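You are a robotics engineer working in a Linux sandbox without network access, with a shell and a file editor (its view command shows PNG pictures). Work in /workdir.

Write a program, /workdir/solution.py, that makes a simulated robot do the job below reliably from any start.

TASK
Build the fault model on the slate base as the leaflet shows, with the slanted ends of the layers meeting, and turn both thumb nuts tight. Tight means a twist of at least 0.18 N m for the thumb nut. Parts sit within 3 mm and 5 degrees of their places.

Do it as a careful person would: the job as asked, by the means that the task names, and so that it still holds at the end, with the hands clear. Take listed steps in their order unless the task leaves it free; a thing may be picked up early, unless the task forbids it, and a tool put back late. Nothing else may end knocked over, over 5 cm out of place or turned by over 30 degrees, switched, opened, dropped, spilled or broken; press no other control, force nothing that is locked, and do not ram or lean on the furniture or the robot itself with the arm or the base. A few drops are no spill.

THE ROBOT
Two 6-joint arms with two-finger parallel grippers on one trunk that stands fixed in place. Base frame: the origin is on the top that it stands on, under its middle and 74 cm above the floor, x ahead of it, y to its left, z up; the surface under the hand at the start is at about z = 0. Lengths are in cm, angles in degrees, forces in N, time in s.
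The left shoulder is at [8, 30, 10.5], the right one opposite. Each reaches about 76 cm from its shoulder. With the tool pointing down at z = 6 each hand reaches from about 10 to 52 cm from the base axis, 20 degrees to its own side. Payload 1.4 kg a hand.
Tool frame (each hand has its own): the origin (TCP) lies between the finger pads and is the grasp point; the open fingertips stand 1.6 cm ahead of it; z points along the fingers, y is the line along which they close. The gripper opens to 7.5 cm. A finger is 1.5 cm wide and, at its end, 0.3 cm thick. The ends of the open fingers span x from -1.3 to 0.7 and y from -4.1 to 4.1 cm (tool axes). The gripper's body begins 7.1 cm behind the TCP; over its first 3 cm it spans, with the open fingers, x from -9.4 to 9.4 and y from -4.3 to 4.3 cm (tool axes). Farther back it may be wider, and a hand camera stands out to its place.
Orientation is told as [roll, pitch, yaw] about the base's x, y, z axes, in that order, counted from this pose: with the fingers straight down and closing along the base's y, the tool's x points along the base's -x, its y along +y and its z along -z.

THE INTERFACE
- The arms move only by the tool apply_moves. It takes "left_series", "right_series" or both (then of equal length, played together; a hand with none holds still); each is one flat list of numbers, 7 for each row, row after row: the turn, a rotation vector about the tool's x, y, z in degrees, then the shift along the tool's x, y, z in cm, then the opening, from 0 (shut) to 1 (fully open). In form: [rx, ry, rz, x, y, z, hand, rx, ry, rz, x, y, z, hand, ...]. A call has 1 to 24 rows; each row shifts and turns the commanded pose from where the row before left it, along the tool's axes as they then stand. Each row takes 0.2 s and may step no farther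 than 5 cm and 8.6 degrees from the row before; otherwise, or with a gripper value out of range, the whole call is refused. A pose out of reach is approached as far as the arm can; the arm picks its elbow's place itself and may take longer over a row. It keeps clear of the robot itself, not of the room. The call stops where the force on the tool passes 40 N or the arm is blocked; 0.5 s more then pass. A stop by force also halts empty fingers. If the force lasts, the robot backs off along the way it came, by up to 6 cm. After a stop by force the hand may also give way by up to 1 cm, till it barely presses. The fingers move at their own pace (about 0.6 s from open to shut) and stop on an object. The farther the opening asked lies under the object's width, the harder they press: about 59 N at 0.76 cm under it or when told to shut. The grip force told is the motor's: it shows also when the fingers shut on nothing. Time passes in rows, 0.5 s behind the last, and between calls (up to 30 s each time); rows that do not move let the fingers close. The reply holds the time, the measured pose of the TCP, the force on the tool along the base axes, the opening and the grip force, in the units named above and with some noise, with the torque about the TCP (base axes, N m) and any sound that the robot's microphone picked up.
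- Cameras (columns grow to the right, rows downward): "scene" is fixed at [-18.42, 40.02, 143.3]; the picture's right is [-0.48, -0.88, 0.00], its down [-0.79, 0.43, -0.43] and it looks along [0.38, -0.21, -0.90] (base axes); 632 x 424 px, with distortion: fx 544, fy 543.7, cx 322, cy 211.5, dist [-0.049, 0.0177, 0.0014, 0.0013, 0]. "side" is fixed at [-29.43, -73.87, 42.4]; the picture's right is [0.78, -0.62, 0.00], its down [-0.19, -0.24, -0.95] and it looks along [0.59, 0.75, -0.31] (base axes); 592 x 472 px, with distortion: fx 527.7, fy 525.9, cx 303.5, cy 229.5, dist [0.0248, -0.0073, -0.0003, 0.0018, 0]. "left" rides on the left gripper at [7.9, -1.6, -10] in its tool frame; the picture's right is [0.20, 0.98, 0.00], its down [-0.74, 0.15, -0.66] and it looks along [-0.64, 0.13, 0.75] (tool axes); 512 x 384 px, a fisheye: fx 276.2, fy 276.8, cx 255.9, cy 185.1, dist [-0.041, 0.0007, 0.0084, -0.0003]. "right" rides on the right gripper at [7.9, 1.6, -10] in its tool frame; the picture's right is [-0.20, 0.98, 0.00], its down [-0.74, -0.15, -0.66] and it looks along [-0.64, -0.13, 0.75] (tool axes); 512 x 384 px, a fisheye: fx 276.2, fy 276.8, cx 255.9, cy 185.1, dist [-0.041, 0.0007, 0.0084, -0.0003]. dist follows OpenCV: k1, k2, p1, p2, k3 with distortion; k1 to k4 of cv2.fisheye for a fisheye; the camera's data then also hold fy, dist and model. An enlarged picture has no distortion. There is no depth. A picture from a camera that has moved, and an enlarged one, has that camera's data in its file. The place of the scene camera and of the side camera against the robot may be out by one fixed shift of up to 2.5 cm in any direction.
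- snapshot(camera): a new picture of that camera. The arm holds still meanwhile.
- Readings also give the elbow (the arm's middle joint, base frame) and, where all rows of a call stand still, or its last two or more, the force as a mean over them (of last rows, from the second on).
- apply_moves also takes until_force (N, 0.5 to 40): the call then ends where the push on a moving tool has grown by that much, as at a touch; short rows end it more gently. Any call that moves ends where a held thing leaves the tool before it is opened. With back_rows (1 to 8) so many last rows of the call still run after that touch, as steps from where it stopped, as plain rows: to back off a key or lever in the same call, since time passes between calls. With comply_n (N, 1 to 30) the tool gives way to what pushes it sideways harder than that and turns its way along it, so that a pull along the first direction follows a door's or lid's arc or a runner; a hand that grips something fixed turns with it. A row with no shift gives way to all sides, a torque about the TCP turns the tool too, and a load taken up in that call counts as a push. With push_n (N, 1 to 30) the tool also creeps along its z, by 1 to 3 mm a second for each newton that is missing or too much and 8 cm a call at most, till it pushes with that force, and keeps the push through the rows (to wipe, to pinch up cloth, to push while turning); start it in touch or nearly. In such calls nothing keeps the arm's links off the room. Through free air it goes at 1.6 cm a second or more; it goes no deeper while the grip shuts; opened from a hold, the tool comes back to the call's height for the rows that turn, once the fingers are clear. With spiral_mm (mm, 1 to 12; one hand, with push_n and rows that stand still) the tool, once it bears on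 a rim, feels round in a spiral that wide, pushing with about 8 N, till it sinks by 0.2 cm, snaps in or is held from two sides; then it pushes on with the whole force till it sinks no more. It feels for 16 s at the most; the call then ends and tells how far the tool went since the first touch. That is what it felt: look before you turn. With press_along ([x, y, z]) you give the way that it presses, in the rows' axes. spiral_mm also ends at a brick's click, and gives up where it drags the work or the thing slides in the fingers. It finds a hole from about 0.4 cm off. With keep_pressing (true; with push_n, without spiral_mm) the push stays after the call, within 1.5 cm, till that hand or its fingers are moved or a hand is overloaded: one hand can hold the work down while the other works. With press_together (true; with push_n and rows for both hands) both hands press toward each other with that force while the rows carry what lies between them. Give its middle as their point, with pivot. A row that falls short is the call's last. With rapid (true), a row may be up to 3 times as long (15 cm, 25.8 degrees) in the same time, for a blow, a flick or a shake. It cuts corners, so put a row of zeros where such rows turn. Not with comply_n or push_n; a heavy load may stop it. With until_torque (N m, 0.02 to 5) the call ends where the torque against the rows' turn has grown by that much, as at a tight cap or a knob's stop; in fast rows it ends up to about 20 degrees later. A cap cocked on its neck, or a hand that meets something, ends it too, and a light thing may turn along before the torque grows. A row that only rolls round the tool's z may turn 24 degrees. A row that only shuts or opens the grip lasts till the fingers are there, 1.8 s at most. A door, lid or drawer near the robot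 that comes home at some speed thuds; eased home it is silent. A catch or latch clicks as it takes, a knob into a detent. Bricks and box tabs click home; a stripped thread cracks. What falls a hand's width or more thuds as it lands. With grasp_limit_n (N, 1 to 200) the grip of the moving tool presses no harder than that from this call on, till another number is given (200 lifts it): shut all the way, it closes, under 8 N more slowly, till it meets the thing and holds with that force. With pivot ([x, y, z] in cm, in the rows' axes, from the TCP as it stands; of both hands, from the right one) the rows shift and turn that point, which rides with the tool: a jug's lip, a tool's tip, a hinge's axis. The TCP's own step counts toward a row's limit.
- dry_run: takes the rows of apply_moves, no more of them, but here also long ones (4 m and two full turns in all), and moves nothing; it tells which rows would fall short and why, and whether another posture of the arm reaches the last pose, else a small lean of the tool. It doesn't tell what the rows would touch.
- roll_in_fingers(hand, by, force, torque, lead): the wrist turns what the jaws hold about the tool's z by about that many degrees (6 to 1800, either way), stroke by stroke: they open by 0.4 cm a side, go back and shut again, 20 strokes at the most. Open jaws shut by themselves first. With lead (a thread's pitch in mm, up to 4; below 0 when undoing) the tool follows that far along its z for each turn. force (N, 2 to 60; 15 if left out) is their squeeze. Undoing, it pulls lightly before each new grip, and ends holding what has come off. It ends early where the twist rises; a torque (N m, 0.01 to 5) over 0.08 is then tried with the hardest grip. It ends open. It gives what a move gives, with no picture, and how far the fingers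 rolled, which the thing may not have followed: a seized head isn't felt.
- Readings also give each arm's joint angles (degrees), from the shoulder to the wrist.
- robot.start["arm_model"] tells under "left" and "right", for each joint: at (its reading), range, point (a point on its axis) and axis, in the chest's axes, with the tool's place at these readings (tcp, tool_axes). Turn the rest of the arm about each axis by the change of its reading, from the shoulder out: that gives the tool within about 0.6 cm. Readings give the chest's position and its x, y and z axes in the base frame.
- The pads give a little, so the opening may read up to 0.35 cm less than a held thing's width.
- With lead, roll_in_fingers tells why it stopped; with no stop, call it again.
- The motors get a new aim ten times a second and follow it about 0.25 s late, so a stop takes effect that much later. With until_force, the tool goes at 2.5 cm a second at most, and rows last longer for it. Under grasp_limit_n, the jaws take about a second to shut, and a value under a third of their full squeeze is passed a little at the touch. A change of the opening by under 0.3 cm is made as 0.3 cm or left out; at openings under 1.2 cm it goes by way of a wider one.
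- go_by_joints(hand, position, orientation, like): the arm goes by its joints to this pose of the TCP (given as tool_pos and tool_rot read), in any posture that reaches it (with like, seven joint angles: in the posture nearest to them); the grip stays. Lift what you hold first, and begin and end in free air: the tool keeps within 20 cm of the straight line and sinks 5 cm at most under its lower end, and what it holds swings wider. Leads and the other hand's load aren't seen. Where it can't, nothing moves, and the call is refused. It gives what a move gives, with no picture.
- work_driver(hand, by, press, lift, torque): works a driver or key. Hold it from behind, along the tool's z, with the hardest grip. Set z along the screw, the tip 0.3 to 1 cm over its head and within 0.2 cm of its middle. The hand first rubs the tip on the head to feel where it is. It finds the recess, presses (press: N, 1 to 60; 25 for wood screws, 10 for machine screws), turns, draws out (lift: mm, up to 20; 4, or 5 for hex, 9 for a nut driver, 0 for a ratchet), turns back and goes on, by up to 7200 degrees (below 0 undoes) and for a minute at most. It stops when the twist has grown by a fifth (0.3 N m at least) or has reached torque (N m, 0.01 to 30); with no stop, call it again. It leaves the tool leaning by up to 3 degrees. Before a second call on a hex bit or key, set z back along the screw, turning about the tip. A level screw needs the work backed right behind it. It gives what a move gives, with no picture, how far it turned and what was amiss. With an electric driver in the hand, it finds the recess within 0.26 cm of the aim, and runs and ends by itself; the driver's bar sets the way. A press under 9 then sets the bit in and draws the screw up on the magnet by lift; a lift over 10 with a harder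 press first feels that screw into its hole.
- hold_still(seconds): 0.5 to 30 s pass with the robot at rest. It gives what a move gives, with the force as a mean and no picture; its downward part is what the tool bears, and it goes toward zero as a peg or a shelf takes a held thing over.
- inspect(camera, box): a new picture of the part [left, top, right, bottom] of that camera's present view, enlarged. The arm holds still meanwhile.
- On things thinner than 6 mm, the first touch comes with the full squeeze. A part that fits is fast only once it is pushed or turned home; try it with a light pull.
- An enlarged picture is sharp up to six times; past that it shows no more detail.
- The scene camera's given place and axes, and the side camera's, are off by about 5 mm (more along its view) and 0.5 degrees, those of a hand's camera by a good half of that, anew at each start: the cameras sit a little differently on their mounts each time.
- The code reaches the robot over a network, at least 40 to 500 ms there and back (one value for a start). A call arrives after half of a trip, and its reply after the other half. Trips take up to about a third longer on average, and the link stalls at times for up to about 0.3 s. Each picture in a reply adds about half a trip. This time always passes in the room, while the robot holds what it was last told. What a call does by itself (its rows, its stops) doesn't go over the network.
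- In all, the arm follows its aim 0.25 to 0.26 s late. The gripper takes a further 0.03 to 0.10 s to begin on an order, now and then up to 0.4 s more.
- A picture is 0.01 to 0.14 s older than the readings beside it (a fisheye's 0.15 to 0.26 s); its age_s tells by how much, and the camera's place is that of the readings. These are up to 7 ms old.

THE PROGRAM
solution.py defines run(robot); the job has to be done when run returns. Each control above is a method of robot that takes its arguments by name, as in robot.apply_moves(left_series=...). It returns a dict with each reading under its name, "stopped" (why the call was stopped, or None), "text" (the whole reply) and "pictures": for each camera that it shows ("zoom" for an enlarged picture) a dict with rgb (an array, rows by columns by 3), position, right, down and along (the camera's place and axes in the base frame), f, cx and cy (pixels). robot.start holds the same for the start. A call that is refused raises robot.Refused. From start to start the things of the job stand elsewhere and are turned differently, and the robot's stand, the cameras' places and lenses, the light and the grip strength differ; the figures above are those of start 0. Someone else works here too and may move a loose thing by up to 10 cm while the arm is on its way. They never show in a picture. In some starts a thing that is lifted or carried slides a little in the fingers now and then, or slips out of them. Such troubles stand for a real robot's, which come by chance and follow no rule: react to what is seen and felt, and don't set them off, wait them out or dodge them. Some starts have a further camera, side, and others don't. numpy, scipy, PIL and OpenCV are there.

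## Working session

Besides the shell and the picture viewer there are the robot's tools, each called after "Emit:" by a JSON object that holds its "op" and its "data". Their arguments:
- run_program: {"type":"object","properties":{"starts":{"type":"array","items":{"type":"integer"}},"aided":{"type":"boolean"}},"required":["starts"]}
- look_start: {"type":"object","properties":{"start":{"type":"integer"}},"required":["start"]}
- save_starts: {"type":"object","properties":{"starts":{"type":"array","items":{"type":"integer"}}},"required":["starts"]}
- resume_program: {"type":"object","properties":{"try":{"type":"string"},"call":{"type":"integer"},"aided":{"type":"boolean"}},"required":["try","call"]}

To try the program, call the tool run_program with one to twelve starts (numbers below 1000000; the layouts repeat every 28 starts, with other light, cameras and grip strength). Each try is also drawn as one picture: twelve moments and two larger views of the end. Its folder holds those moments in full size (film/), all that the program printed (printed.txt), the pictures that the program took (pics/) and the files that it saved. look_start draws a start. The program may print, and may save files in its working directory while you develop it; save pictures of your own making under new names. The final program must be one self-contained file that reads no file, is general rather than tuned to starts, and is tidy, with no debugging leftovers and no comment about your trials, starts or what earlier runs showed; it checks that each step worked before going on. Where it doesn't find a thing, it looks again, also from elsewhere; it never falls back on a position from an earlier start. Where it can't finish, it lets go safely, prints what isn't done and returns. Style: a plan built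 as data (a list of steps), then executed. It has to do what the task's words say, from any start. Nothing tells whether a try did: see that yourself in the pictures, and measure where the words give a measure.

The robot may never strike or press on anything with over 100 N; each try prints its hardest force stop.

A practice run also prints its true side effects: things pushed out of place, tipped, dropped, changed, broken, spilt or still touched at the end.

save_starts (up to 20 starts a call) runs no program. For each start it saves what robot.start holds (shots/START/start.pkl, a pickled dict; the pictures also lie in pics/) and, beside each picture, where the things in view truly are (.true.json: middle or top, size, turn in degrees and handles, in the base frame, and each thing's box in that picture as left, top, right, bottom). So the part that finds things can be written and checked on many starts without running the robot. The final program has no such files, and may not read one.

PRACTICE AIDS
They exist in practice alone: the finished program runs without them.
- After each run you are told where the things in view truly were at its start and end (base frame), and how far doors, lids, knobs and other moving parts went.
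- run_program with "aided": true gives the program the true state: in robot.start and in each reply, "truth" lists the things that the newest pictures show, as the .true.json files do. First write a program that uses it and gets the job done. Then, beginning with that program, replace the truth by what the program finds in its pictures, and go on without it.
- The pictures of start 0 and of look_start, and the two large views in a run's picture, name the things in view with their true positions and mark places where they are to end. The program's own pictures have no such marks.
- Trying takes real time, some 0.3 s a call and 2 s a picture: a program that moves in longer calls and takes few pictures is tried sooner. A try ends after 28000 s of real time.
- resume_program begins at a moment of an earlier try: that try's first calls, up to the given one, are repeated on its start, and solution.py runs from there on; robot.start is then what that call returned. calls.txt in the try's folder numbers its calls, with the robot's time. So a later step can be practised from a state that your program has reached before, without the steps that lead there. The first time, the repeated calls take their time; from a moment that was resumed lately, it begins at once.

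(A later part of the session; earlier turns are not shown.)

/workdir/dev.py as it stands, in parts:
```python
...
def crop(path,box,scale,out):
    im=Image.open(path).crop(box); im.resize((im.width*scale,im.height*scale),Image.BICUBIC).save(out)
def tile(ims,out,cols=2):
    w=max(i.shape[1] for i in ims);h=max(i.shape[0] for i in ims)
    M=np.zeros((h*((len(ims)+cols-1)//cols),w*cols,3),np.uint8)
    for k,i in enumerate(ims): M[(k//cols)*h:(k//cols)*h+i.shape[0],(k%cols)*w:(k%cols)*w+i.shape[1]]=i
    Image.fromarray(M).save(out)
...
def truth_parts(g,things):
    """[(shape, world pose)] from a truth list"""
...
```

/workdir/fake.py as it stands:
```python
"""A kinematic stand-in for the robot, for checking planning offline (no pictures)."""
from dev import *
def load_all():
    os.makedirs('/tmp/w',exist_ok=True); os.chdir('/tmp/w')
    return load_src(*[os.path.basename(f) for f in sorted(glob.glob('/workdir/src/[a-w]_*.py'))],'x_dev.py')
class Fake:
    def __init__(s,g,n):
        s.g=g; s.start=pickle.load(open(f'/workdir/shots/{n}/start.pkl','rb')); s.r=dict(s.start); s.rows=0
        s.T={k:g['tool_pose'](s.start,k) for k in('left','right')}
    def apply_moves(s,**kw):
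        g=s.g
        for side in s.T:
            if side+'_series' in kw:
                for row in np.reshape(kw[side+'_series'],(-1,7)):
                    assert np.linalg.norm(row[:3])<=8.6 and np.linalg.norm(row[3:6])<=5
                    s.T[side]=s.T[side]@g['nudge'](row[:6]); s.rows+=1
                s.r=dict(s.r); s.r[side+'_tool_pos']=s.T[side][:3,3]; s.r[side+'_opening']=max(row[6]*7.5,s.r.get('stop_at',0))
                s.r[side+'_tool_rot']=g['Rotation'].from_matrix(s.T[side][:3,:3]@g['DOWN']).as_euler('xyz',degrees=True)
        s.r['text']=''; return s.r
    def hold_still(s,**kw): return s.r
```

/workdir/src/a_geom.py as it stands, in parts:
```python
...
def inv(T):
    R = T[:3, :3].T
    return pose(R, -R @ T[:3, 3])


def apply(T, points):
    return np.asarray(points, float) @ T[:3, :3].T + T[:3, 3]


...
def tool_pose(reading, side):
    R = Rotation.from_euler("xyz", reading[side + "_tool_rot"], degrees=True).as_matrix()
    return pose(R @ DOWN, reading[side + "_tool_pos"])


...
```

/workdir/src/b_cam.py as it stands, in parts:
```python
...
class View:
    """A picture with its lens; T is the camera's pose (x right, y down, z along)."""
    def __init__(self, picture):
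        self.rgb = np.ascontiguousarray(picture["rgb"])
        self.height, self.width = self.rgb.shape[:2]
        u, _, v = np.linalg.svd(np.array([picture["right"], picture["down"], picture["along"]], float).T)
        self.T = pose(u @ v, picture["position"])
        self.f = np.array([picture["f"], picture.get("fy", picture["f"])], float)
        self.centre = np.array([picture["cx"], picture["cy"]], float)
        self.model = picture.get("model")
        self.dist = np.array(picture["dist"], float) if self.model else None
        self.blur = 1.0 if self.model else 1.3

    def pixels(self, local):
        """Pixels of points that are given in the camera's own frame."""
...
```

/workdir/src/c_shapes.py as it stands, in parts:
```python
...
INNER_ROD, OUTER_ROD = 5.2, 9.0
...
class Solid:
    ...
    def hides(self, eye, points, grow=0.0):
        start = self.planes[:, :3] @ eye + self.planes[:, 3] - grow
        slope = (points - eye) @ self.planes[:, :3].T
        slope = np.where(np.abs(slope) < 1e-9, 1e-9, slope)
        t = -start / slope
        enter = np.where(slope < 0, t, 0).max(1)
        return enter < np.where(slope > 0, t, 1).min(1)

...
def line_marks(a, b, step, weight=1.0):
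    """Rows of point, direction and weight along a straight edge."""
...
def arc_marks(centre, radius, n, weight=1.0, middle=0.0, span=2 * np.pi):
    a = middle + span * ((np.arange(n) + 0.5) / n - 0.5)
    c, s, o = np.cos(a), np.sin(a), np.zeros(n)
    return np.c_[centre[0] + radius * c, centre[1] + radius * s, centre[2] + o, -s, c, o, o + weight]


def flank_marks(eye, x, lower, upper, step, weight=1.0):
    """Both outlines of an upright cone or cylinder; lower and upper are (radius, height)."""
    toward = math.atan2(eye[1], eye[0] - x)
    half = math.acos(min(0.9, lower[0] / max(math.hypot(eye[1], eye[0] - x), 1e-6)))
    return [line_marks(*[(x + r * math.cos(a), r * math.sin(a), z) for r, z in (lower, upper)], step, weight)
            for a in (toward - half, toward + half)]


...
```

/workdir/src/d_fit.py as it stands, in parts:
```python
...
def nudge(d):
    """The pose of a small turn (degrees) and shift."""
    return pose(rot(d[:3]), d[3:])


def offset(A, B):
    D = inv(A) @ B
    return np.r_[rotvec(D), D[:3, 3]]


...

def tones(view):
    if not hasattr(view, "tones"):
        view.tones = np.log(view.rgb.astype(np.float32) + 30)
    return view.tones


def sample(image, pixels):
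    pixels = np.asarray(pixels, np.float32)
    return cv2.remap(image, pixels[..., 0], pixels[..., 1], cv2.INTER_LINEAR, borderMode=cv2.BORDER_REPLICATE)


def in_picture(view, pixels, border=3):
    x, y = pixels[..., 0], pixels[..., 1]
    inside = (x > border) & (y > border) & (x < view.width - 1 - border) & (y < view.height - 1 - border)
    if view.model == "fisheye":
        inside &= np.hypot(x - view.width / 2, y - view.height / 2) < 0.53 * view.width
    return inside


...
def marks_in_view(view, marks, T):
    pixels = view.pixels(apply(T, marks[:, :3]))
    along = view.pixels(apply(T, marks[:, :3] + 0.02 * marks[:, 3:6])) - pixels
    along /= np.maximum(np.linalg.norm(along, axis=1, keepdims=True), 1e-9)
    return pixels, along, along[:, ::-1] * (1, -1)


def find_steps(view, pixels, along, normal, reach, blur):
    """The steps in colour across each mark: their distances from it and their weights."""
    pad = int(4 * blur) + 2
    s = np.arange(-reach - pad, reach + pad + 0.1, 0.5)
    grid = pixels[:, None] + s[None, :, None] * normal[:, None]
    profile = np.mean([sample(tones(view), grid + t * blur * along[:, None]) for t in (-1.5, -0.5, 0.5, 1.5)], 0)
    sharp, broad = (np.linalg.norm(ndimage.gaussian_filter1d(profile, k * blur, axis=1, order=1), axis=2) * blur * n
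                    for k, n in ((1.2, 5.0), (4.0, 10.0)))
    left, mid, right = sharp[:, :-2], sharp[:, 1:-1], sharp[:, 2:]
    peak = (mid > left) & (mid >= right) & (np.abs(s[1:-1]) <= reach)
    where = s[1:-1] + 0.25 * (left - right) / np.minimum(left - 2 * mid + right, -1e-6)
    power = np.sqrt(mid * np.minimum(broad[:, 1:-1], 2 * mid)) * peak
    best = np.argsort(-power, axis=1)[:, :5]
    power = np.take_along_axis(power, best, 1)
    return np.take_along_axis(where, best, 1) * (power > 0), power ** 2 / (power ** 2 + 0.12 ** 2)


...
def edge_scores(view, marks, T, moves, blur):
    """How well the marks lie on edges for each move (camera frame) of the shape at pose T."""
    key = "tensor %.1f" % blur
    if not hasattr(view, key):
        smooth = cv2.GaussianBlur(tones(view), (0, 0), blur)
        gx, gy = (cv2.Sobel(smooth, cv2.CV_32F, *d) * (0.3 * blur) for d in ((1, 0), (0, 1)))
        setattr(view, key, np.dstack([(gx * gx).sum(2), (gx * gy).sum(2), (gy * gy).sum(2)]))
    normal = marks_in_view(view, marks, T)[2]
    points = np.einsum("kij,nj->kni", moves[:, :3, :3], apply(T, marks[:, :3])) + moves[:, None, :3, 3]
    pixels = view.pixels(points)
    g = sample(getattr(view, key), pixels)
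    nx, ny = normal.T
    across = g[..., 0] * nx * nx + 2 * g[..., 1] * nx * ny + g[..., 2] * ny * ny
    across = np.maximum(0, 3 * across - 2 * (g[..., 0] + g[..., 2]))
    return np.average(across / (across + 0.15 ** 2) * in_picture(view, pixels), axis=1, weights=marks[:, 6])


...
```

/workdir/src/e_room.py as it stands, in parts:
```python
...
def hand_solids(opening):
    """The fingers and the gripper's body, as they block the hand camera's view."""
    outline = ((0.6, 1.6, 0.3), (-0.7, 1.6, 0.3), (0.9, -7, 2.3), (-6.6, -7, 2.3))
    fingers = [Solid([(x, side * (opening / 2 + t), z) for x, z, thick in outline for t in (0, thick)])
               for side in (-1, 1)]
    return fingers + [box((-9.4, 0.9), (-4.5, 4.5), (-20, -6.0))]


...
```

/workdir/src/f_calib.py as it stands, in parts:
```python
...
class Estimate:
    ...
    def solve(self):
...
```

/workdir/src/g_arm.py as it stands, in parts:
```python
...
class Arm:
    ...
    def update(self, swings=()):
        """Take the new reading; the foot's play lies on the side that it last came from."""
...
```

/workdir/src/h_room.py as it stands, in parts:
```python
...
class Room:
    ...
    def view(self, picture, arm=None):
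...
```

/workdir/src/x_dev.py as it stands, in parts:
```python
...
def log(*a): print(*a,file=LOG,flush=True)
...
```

```bash
cd /workdir; for d in runs/010*; do echo $d; grep -v '   fit' $d/log.txt | cut -c1-200; done
```

```text
runs/010_start1
[[-0.03  0.41 -0.19  0.75  0.28 -0.92]
 [-0.14  0.03  0.06  0.54  0.6   1.06]
 [-0.06 -0.58 -0.01  0.38 -0.08 -0.07]
 [-0.05 -0.03 -0.07 -0.06  0.48  0.19]]
left pink layer 2.169816905659049 [[-0.5   0.   -0.87]
 [ 3.8  -0.    2.19]] 7.2 3.5959141
   in hand [ 0.88  0.22 -0.27 -0.1   0.03  0.14] opening 4.56
   truth hover est [ 4.29  0.08 16.08] 1.6 true [ 4.2  -0.01 16.1 ] 1 base [39.1, -17.5, 6.7] -90.0 0 t 57.6
   truth entry est [ 4.06 -0.15 14.66] 0.9 true [ 4.   -0.21 14.6 ] 1 base [39.1, -17.5, 6.7] -90.0 0 t 66.1
   lag [ 0.16 -0.1  -0.61] [2.5, -0.4, 3.2]
   lag [ 0.23 -0.15 -1.63] [-0.3, -2.1, 8.7]
   truth in est [ 3.95 -0.19 14.51] 1.8 true [ 4.   -0.21 14.6 ] 2 base [39.1, -17.5, 6.7] -90.0 0 t 69.4
   !! 72.3 right stopped in row 9 (right hand): the force on the tool passed its limit at 44 N (the readings are from after the stop); the commanded pose is now the measured one ['stops so far: 1, the
Traceback (most recent call last):
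  File "solution.py", line 1445, in run
    pick(room,arm,layer,grasp,ap); thread_on(room,arm); done+=layer.shape.top
                                   ~~~~~~~~~^^^^^^^^^^
  File "solution.py", line 1370, in thread_on
    arm.follow([on_rods(room, arm, layer, arm.grasp, height) for height in heights])
    ~~~~~~~~~~^^^^^^^^^^^^^^^^^^^^^^^^^^^^^^^^^^^^^^^^^^^^^^^^^^^^^^^^^^^^^^^^^^^^^^
  File "solution.py", line 1037, in follow
    raise Trouble("the %s arm was stopped: %s" % (self.side, stopped))
<run_path>.Trouble: the right arm was stopped: stopped in row 9 (right hand): the force on the tool passed its limit at 44 N (the readings are from after the stop); the commanded pose is now the measu

runs/010_start15
[[-0.3   0.85 -0.49  1.27  2.1  -1.28]
 [-0.14  0.02  0.06  0.32  0.76  1.01]
 [-0.19 -1.18 -0.06  0.62 -0.47 -0.37]
 [-0.11  0.23 -0.01 -0.42  0.12  0.51]]
left red layer 2.057903067701849 [[-0.5   0.   -0.87]
 [ 3.8  -0.    2.03]] 7.2 4.206528289
   in hand [-0.34  0.29 -0.24 -0.11  0.01  0.14] opening 4.52
   truth hover est [ 4.75  0.19 15.69] 0.3 true [ 4.62  0.21 15.7 ] 0 base [34.9, 5.8, 6.7] -86.0 0 t 58.3
   truth entry est [ 4.67 -0.02 14.29] 0.9 true [ 4.61  0.01 14.3 ] 1 base [34.9, 5.8, 6.7] -86.0 0 t 62.5
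   lag [0.02 0.   0.06] [0.8, -0.1, -1.4]
   lag [ 0.01 -0.02  0.03] [1.7, 1.2, -0.4]
   truth in est [ 4.65 -0.01 12.4 ] 1.0 true [ 4.61  0.01 12.4 ] 1 base [34.9, 5.8, 6.7] -86.0 0 t 65.3
   lag [-0.05  0.02 -0.37] [0.2, 0.7, 0.3] drop 1.7499999999999996
   truth low est [4.68 0.08 4.92] 0.2 true [4.61 0.01 4.9 ] 0 base [34.9, 5.8, 6.7] -86.0 0 t 67.9
   truth released est [4.66 0.   2.8 ] 0.0 true [4.61 0.01 3.  ] 0 base [34.9, 5.8, 6.7] -86.0 0 t 70.8
left green layer 0.5548030899011005 [[-0.5   0.   -0.87]
 [ 3.8  -0.    1.97]] 7.2 5.836644939
   in hand [-0.04 -0.37 -0.47 -0.19  0.04  0.06] opening 4.52
   truth hover est [ 6.33 -0.23 15.66] 2.8 true [ 6.21 -0.1  15.5 ] 0 base [34.9, 5.8, 6.7] -86.0 0 t 90.7
   truth entry est [ 6.17 -0.01 14.29] 0.4 true [ 6.02  0.11 14.1 ] 2 base [34.9, 5.8, 6.7] -86.0 0 t 97.6
   lag [ 0.05 -0.04 -0.74] [1.2, -1.2, 3.5]
   lag [ 0.17 -0.05 -1.7 ] [-1.1, -2.6, 6.6]
   truth in est [ 6.08 -0.16 14.12] 2.2 true [ 6.02  0.11 14.  ] 2 base [34.9, 5.8, 6.7] -86.0 0 t 101.2
   lag [ 0.34  0.23 -7.81] [-7.8, -12.9, 33.0] drop 0.1499999999999999
   truth low est [ 6.29 -0.25 12.48] 6.9 true [ 6.32  0.09 13.8 ] 15 base [34.9, 5.8, 6.7] -86.0 0 t 103.8
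   truth released est [6.18 0.   4.25] 0.0 true [ 6.52  0.08 13.6 ] 20 base [34.9, 5.8, 6.7] -86.0 0 t 106.6
right red layer 0.1687923196457509 [[-0.5   0.   -0.87]
 [ 1.8  -0.    2.03]] 7.2 7.189697309
   in hand [ 0.38 -0.39 -0.05  0.04  0.01  0.03] opening 4.49
   truth hover est [ 6.    0.06 15.66] 0.3 true [ 5.82  0.12 15.6 ] 0 base [34.9, 5.8, 6.7] -86.0 0 t 128.2
   truth entry est [ 6.12 -0.05 14.56] 0.8 true [ 6.01  0.01 14.5 ] 1 base [34.9, 5.8, 6.7] -86.0 0 t 135.0
   lag [ 0.06  0.01 -0.62] [1.5, 0.5, 3.7]
   lag [ 0.13  0.   -1.61] [1.0, -1.1, 4.9]
   truth in est [ 6.09 -0.11 14.09] 0.8 true [ 6.01  0.01 14.1 ] 1 base [34.9, 5.8, 6.7] -86.0 0 t 138.7
   lag [-0.02  0.05 -0.6 ] [1.5, 2.4, 0.3] drop 0.15000000000000036
   truth low est [6.15 0.01 6.45] 0.1 true [6.01 0.01 6.4 ] 0 base [34.9, 5.8, 6.7] -86.0 0 t 141.0
   truth released est [6.11 0.   5.7 ] 0.0 true [6.02 0.11 5.9 ] 0 base [34.9, 5.8, 6.7] -86.0 0 t 143.9
```

View /workdir/runs/010_start15/film.png

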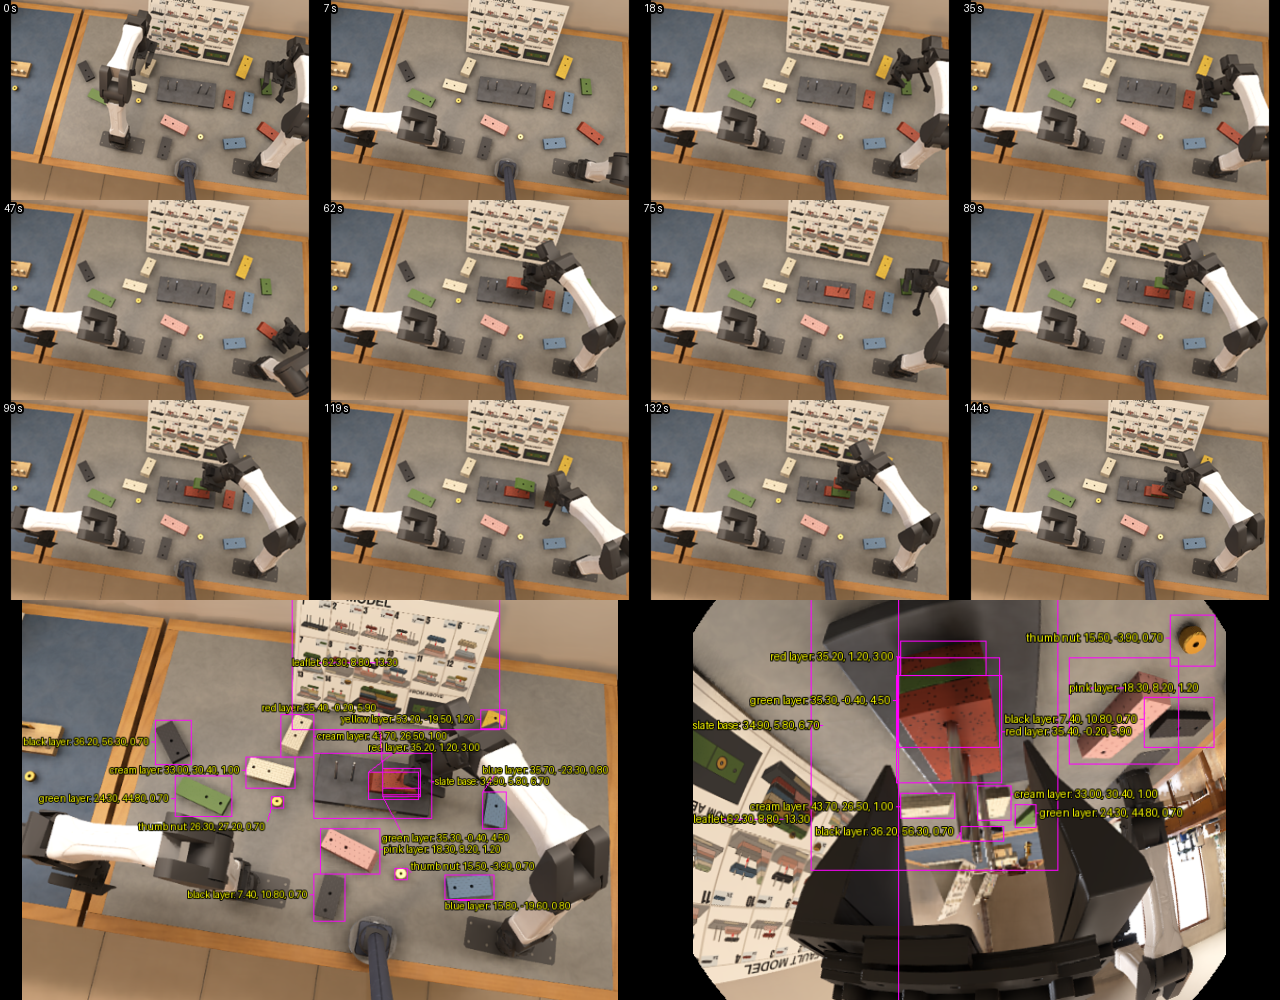

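```bash
cd /workdir && grep '   fit' runs/010_start15/log.txt | tail -22; ls runs/010_start15
```

```text
      fit 7 right slate base 0.86 163
      fit 7 right right red layer 0.9 105
      fit 7 right right yellow layer 0.95 126
      fit 8 right left red layer 0.88 131
      fit 8 right left blue layer 0.89 104
      fit 8 right left green layer 0.96 32
      fit 8 right right red layer 0.83 68
      fit 8 right right blue layer 0.89 94
      fit 9 right left red layer 0.84 125
      fit 10 right slate base 0.79 156
      fit 10 right left red layer 0.9 125
      fit 11 right left green layer 0.9 118
      fit 11 right right yellow layer 0.93 77
      fit 12 right left green layer 0.94 110
      fit 13 right slate base 0.82 148
      fit 13 right left green layer 0.83 104
      fit 14 right right red layer 0.93 135
      fit 14 right right blue layer 0.89 152
      fit 14 right right yellow layer 0.91 91
      fit 15 right right red layer 0.88 126
      fit 16 right slate base 0.86 105
      fit 16 right right red layer 0.91 122
calls.txt
film
film.png
fit_001.jpg
fit_002.jpg
fit_003.jpg
fit_004.jpg
fit_005.jpg
fit_006.jpg
fit_007.jpg
fit_008.jpg
fit_009.jpg
fit_010.jpg
fit_011.jpg
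fit_012.jpg
fit_013.jpg
fit_014.jpg
fit_015.jpg
fit_016.jpg
log.txt
pics
printed.txt
solution.py
```

```bash
cd /workdir && python3 - <<'P'
from dev import *
d='runs/010_start15/'
tile([np.array(Image.open(d+f'fit_{n:03d}.jpg'))[:560,170:850] for n in (10,12,13,16)],'/tmp/m.png',2)
P
```

```text
(no output)
```

View /tmp/m.png

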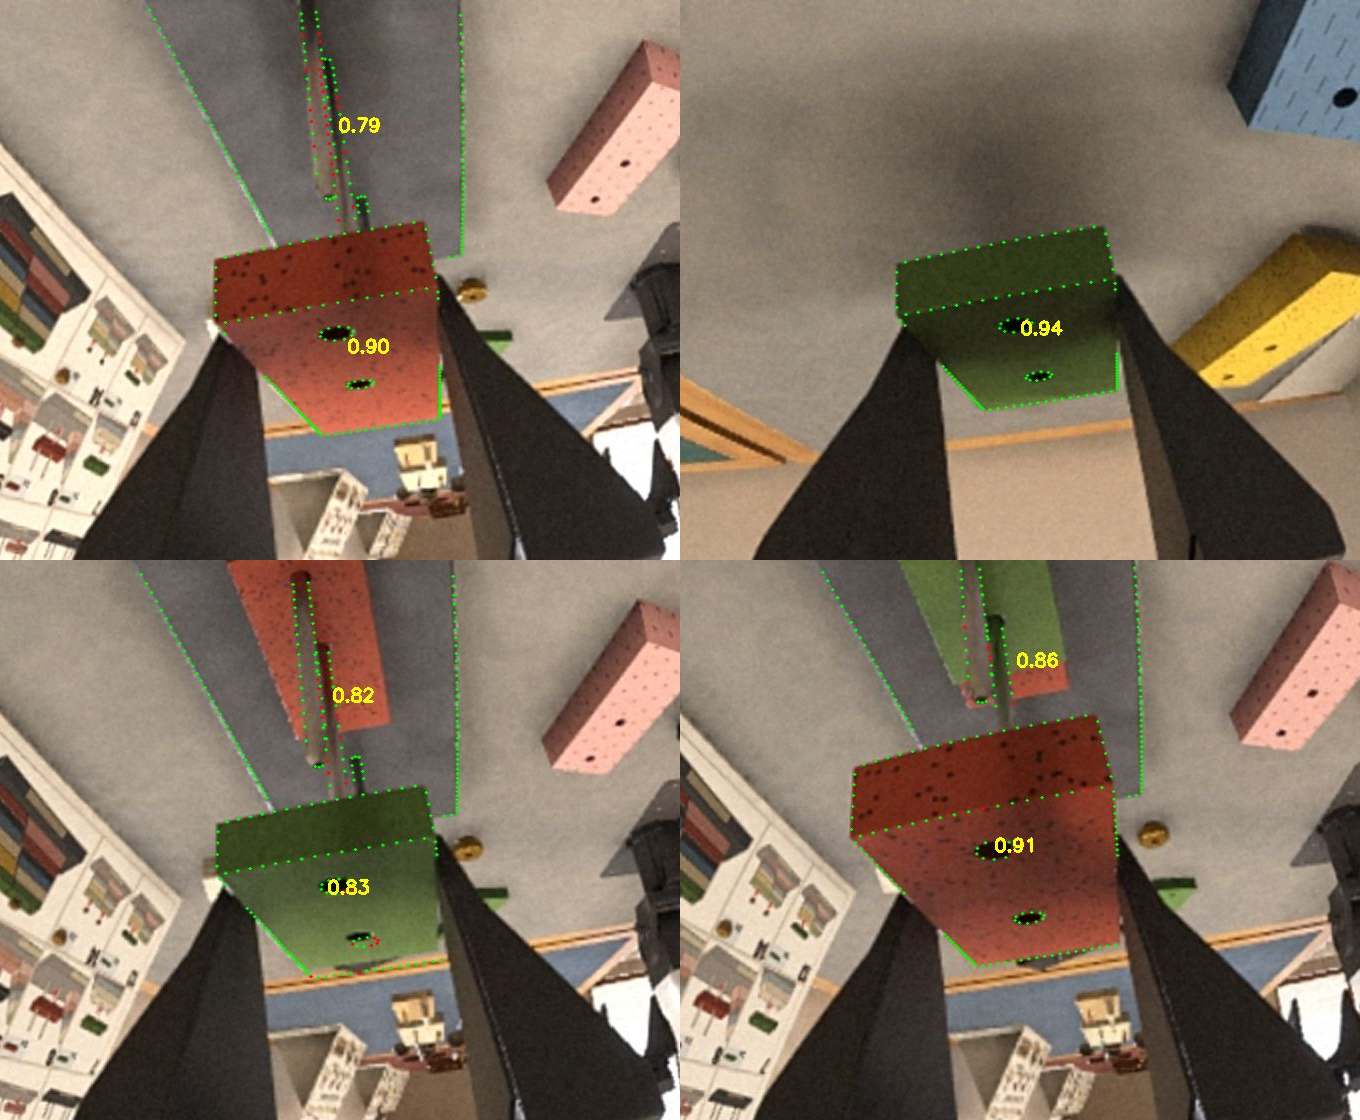

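```bash
cd /workdir && cat > /tmp/dims.py <<'P'
import sys,time; sys.path.insert(0,'/workdir')
from fake import *
g=load_all(); globals().update(g)
from scipy.optimize import least_squares
obs=[]
for run in ('007_start19','007_start15'):
    data,zooms,st=pickle.load(open(f'/workdir/runs/{run}/cal.pkl','rb'))
    BA,Ws,_=pickle.load(open(f'/tmp/{run}_ba.pkl','rb'))
    parts=truth_parts(g,st['truth'])
    for (s,r,p),(_,_,_,C,H) in zip(data,BA):
        v=View(p); Tc=inv(v.T)@tool_pose(r,s)
        bl=[(b,Tc,0.6) for b in hand_solids(7.5)]
        obs.append((v,C,bl,[(sh,W) for (sh,_),W in zip(parts,Ws)]))
# parametric base marks
def marks(P,eye,step):
    hx,hy,z0,z1,bev,it,ot,rr=P
    out=[];kinds=[]
    def add(m,k): out.append(m); kinds.extend([k]*len(m))
    for ax,sg in itertools.product((0,1),(-1,1)):
        h=(hx,hy); a=np.zeros(3);b=np.zeros(3); a[ax]=b[ax]=sg*h[ax]; a[1-ax]=-h[1-ax]+.4;b[1-ax]=h[1-ax]-.4
        front=sg*eye[ax]>h[ax]+1
        if front: add(line_marks(a+(0,0,z0),b+(0,0,z0),step),'bottom'); add(line_marks(a+(0,0,z1),b+(0,0,z1),step,0.3),'near')
        elif sg*eye[ax]<h[ax]-1:
            a[ax]=b[ax]=sg*(h[ax]-bev); add(line_marks(a+(0,0,z1),b+(0,0,z1),step),'far')
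    for sx,sy in itertools.product((-1,1),(-1,1)):
        if (sx*eye[0]>hx)!=(sy*eye[1]>hy): add(line_marks((sx*hx,sy*hy,z0+.2),(sx*hx,sy*hy,z1-.2),step/2),'corner')
    for x,top,cone,tip,nm in ((INNER_ROD,it,0.2,0.19,'it'),(OUTER_ROD,ot,0.45,0.13,'ot')):
        for side in(-1,1):
            for m in flank_marks(eye,side*x,(rr,2.3),(rr,12),step,0.5): add(m,'rod')
            away=math.atan2(-eye[1],side*x-eye[0])
            add(arc_marks((side*x,0,top),tip,3,1,away,1.5),nm); add(arc_marks((side*x,0,z1),rr,3,.7,away+np.pi,1.5),'foot')
    return np.vstack(out),np.array(kinds)
P=np.array([13.5,6,0.12,2.15,0.05,13.4,12.6,0.275])
Ts=[inv(C)@parts[0][1] for v,C,bl,parts in obs]
for it in range(5):
    H=np.zeros((8,8));b=np.zeros(8);res={}
    for i,(v,C,bl,parts) in enumerate(obs):
        T=Ts[i]; eye=inv(T)[:3,3]; step=5*np.linalg.norm(eye)/276
        m,k=marks(P,eye,step); pts=apply(T,m[:,:3]); keep=in_picture(v,v.pixels(pts))&(pts[:,2]>1)
        for solid,at,gr in bl+[(s.solid,inv(C)@W,0.2) for s,W in parts[1:]]:
            keep&=~solid.hides(inv(at)[:3,3],apply(inv(at),pts),gr)
        if keep.sum()<60: continue
        px,al,no=marks_in_view(v,m[keep],T); wh,wt=find_steps(v,px,al,no,3,1.0)
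        pull=wt*np.exp(-.5*(wh/1.2)**2); tot=pull.sum(1); aim=(pull*wh).sum(1)/np.maximum(tot,1e-9); w=m[keep,6]*tot/(tot+.3)
        J=[((v.pixels(apply(T@nudge(d),m[keep,:3]))-px)*no).sum(1)/.01 for d in .01*np.eye(6)]
        ok=True
        for d in 1e-5*np.eye(8):
            m2,_=marks(P+d,eye,step)
            if len(m2)!=len(m): ok=False;break
            J.append(((v.pixels(apply(T,m2[keep,:3]))-px)*no).sum(1)/1e-5)
        if not ok: continue
        J=np.array(J).T; A=J.T@(J*w[:,None]); c=J.T@(w*aim)
        S=np.diag(np.array([.3,.3,.3,.1,.1,.1])**-2)*0.3; A[:6,:6]+=S; c[:6]-=S@offset(inv(C)@parts[0][1],T)
        Ai=np.linalg.inv(A[:6,:6]); H+=A[6:,6:]-A[6:,:6]@Ai@A[:6,6:]; b+=c[6:]-A[6:,:6]@Ai@c[:6]
        Ts[i]=T@nudge(Ai@c[:6])
        for kk in set(k[keep]): res.setdefault(kk,[]).append(np.average(np.abs(aim[k[keep]==kk]),weights=w[k[keep]==kk]+1e-9))
    P=P+np.linalg.solve(H+np.eye(8),b); print(P.round(3).tolist(),np.sqrt(np.diag(np.linalg.inv(H))).round(3).tolist(),{str(k):round(float(np.mean(v)),2) for k,v in res.items()})
print(np.median([offset(inv(C)@parts[0][1],T) for T,(v,C,bl,parts) in zip(Ts,obs)],0))
P
python3 /tmp/dims.py; python3 -c "
from dev import *
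crop('runs/006_start19/pics/028_zoom.png',(0,200,590,470),3,'/tmp/m.png')"
```

```text
[13.464, 5.956, 0.185, 2.133, 0.035, 13.382, 12.592, 0.254] [0.005, 0.004, 0.018, 0.017, 0.005, 0.017, 0.017, 0.001] {'far': 0.5, 'rod': 0.34, 'ot': 0.52, 'bottom': 0.36, 'near': 0.36, 'foot': 0.31, 'corner': 0.46, 'it': 0.5}
[13.457, 5.944, 0.209, 2.12, 0.037, 13.341, 12.565, 0.248] [0.005, 0.004, 0.018, 0.017, 0.005, 0.017, 0.017, 0.001] {'far': 0.2, 'rod': 0.31, 'ot': 0.43, 'bottom': 0.3, 'near': 0.52, 'foot': 0.39, 'corner': 0.2, 'it': 0.4}
[13.456, 5.943, 0.221, 2.122, 0.039, 13.318, 12.555, 0.245] [0.005, 0.004, 0.018, 0.017, 0.005, 0.017, 0.017, 0.001] {'far': 0.19, 'rod': 0.3, 'ot': 0.43, 'bottom': 0.24, 'near': 0.37, 'foot': 0.47, 'corner': 0.19, 'it': 0.39}
[13.457, 5.942, 0.228, 2.128, 0.039, 13.314, 12.556, 0.245] [0.005, 0.004, 0.018, 0.017, 0.005, 0.017, 0.017, 0.001] {'far': 0.18, 'rod': 0.3, 'ot': 0.41, 'bottom': 0.22, 'near': 0.31, 'foot': 0.45, 'corner': 0.22, 'it': 0.38}
[13.457, 5.942, 0.23, 2.13, 0.038, 13.316, 12.56, 0.244] [0.005, 0.004, 0.018, 0.017, 0.005, 0.017, 0.017, 0.001] {'far': 0.19, 'rod': 0.3, 'ot': 0.4, 'bottom': 0.21, 'near': 0.3, 'foot': 0.43, 'corner': 0.24, 'it': 0.37}
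[-0.05 -0.04  0.01  0.01 -0.04  0.  ]
```

View /tmp/m.png

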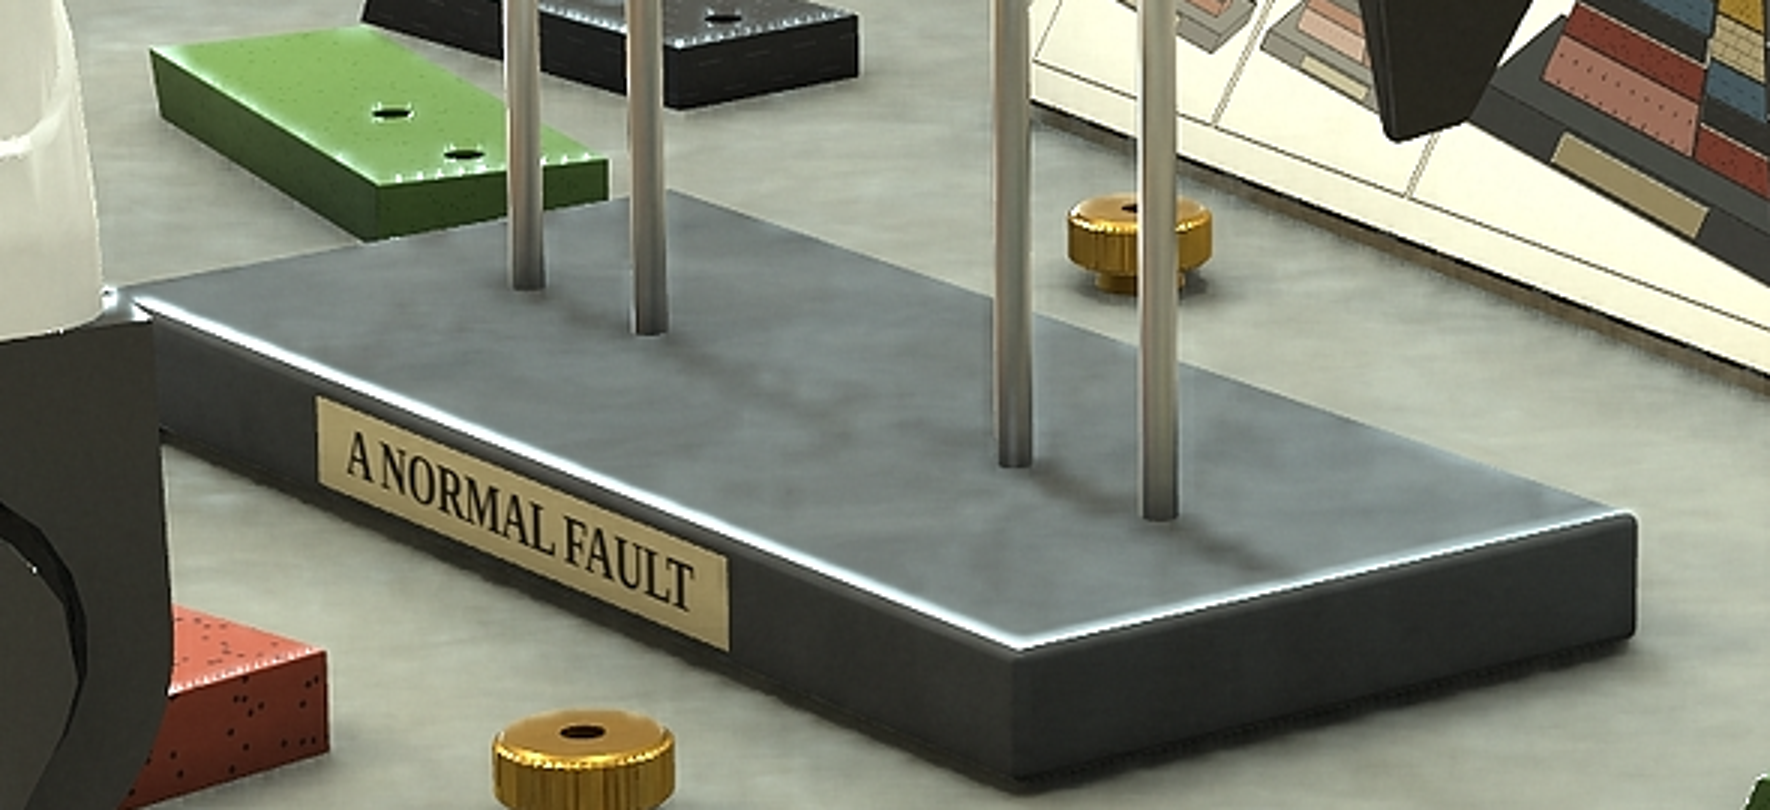

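```bash
cd /workdir && python3 - <<'P'
s=open('src/d_fit.py').read()
a=s.index("    profile = np.mean([sample(tones(view)"); b=s.index("    best = np.argsort(-power")
s=s[:a]+'''    profile = np.mean([sample(view.levels, grid + t * blur * along[:, None]) for t in (-1.5, -0.5, 0.5, 1.5)], 0)
    sharp, broad = (ndimage.gaussian_filter1d(profile, k * blur, axis=1, order=1) * blur * n
                    for k, n in ((1.2, 5.0), (4.0, 10.0)))
    slope = np.linalg.norm(sharp, axis=2)
    left, mid, right = slope[:, :-2], slope[:, 1:-1], slope[:, 2:]
    peak = (mid > left) & (mid >= right) & (np.abs(s[1:-1]) <= reach)
    where = s[1:-1] + 0.25 * (left - right) / np.minimum(left - 2 * mid + right, -1e-6)
    sharp, broad = (np.linalg.norm(g / (profile + 30), axis=2)[:, 1:-1] for g in (sharp, broad))
    power = np.sqrt(sharp * np.minimum(broad, 2 * sharp)) * peak
'''+s[b:]
a=s.index("def tones(view):"); b=s.index("def sample(")
s=s[:a]+s[b:]
s=s.replace("cv2.GaussianBlur(tones(view), (0, 0), blur)","cv2.GaussianBlur(np.log(view.levels + 30), (0, 0), blur)")
open('src/d_fit.py','w').write(s)
s=open('src/b_cam.py').read()
s=s.replace('''        self.height, self.width''','''        self.levels = self.rgb.astype(np.float32)
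        self.height, self.width''')
open('src/b_cam.py','w').write(s)
P
python3 /tmp/dims.py
```

```text
[13.467, 5.957, 0.171, 2.144, 0.035, 13.378, 12.594, 0.263] [0.005, 0.004, 0.018, 0.017, 0.005, 0.017, 0.017, 0.001] {'far': 0.46, 'foot': 0.26, 'ot': 0.47, 'near': 0.29, 'bottom': 0.31, 'corner': 0.33, 'rod': 0.31, 'it': 0.52}
[13.462, 5.947, 0.191, 2.135, 0.037, 13.338, 12.569, 0.26] [0.005, 0.004, 0.018, 0.017, 0.005, 0.017, 0.017, 0.001] {'far': 0.19, 'foot': 0.28, 'ot': 0.4, 'near': 0.39, 'bottom': 0.34, 'corner': 0.23, 'rod': 0.3, 'it': 0.38}
[13.462, 5.946, 0.199, 2.137, 0.04, 13.314, 12.559, 0.259] [0.005, 0.004, 0.018, 0.017, 0.005, 0.017, 0.017, 0.001] {'far': 0.18, 'foot': 0.35, 'ot': 0.4, 'near': 0.28, 'bottom': 0.27, 'corner': 0.19, 'rod': 0.29, 'it': 0.37}
[13.462, 5.945, 0.202, 2.141, 0.04, 13.306, 12.561, 0.258] [0.005, 0.004, 0.018, 0.017, 0.005, 0.017, 0.017, 0.001] {'far': 0.17, 'foot': 0.34, 'ot': 0.39, 'near': 0.25, 'bottom': 0.24, 'corner': 0.19, 'rod': 0.29, 'it': 0.37}
[13.463, 5.945, 0.202, 2.143, 0.038, 13.305, 12.565, 0.258] [0.005, 0.004, 0.018, 0.017, 0.005, 0.017, 0.017, 0.001] {'far': 0.17, 'foot': 0.33, 'ot': 0.38, 'near': 0.24, 'bottom': 0.23, 'corner': 0.2, 'rod': 0.29, 'it': 0.37}
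[-0.06 -0.03  0.    0.   -0.04 -0.  ]
```

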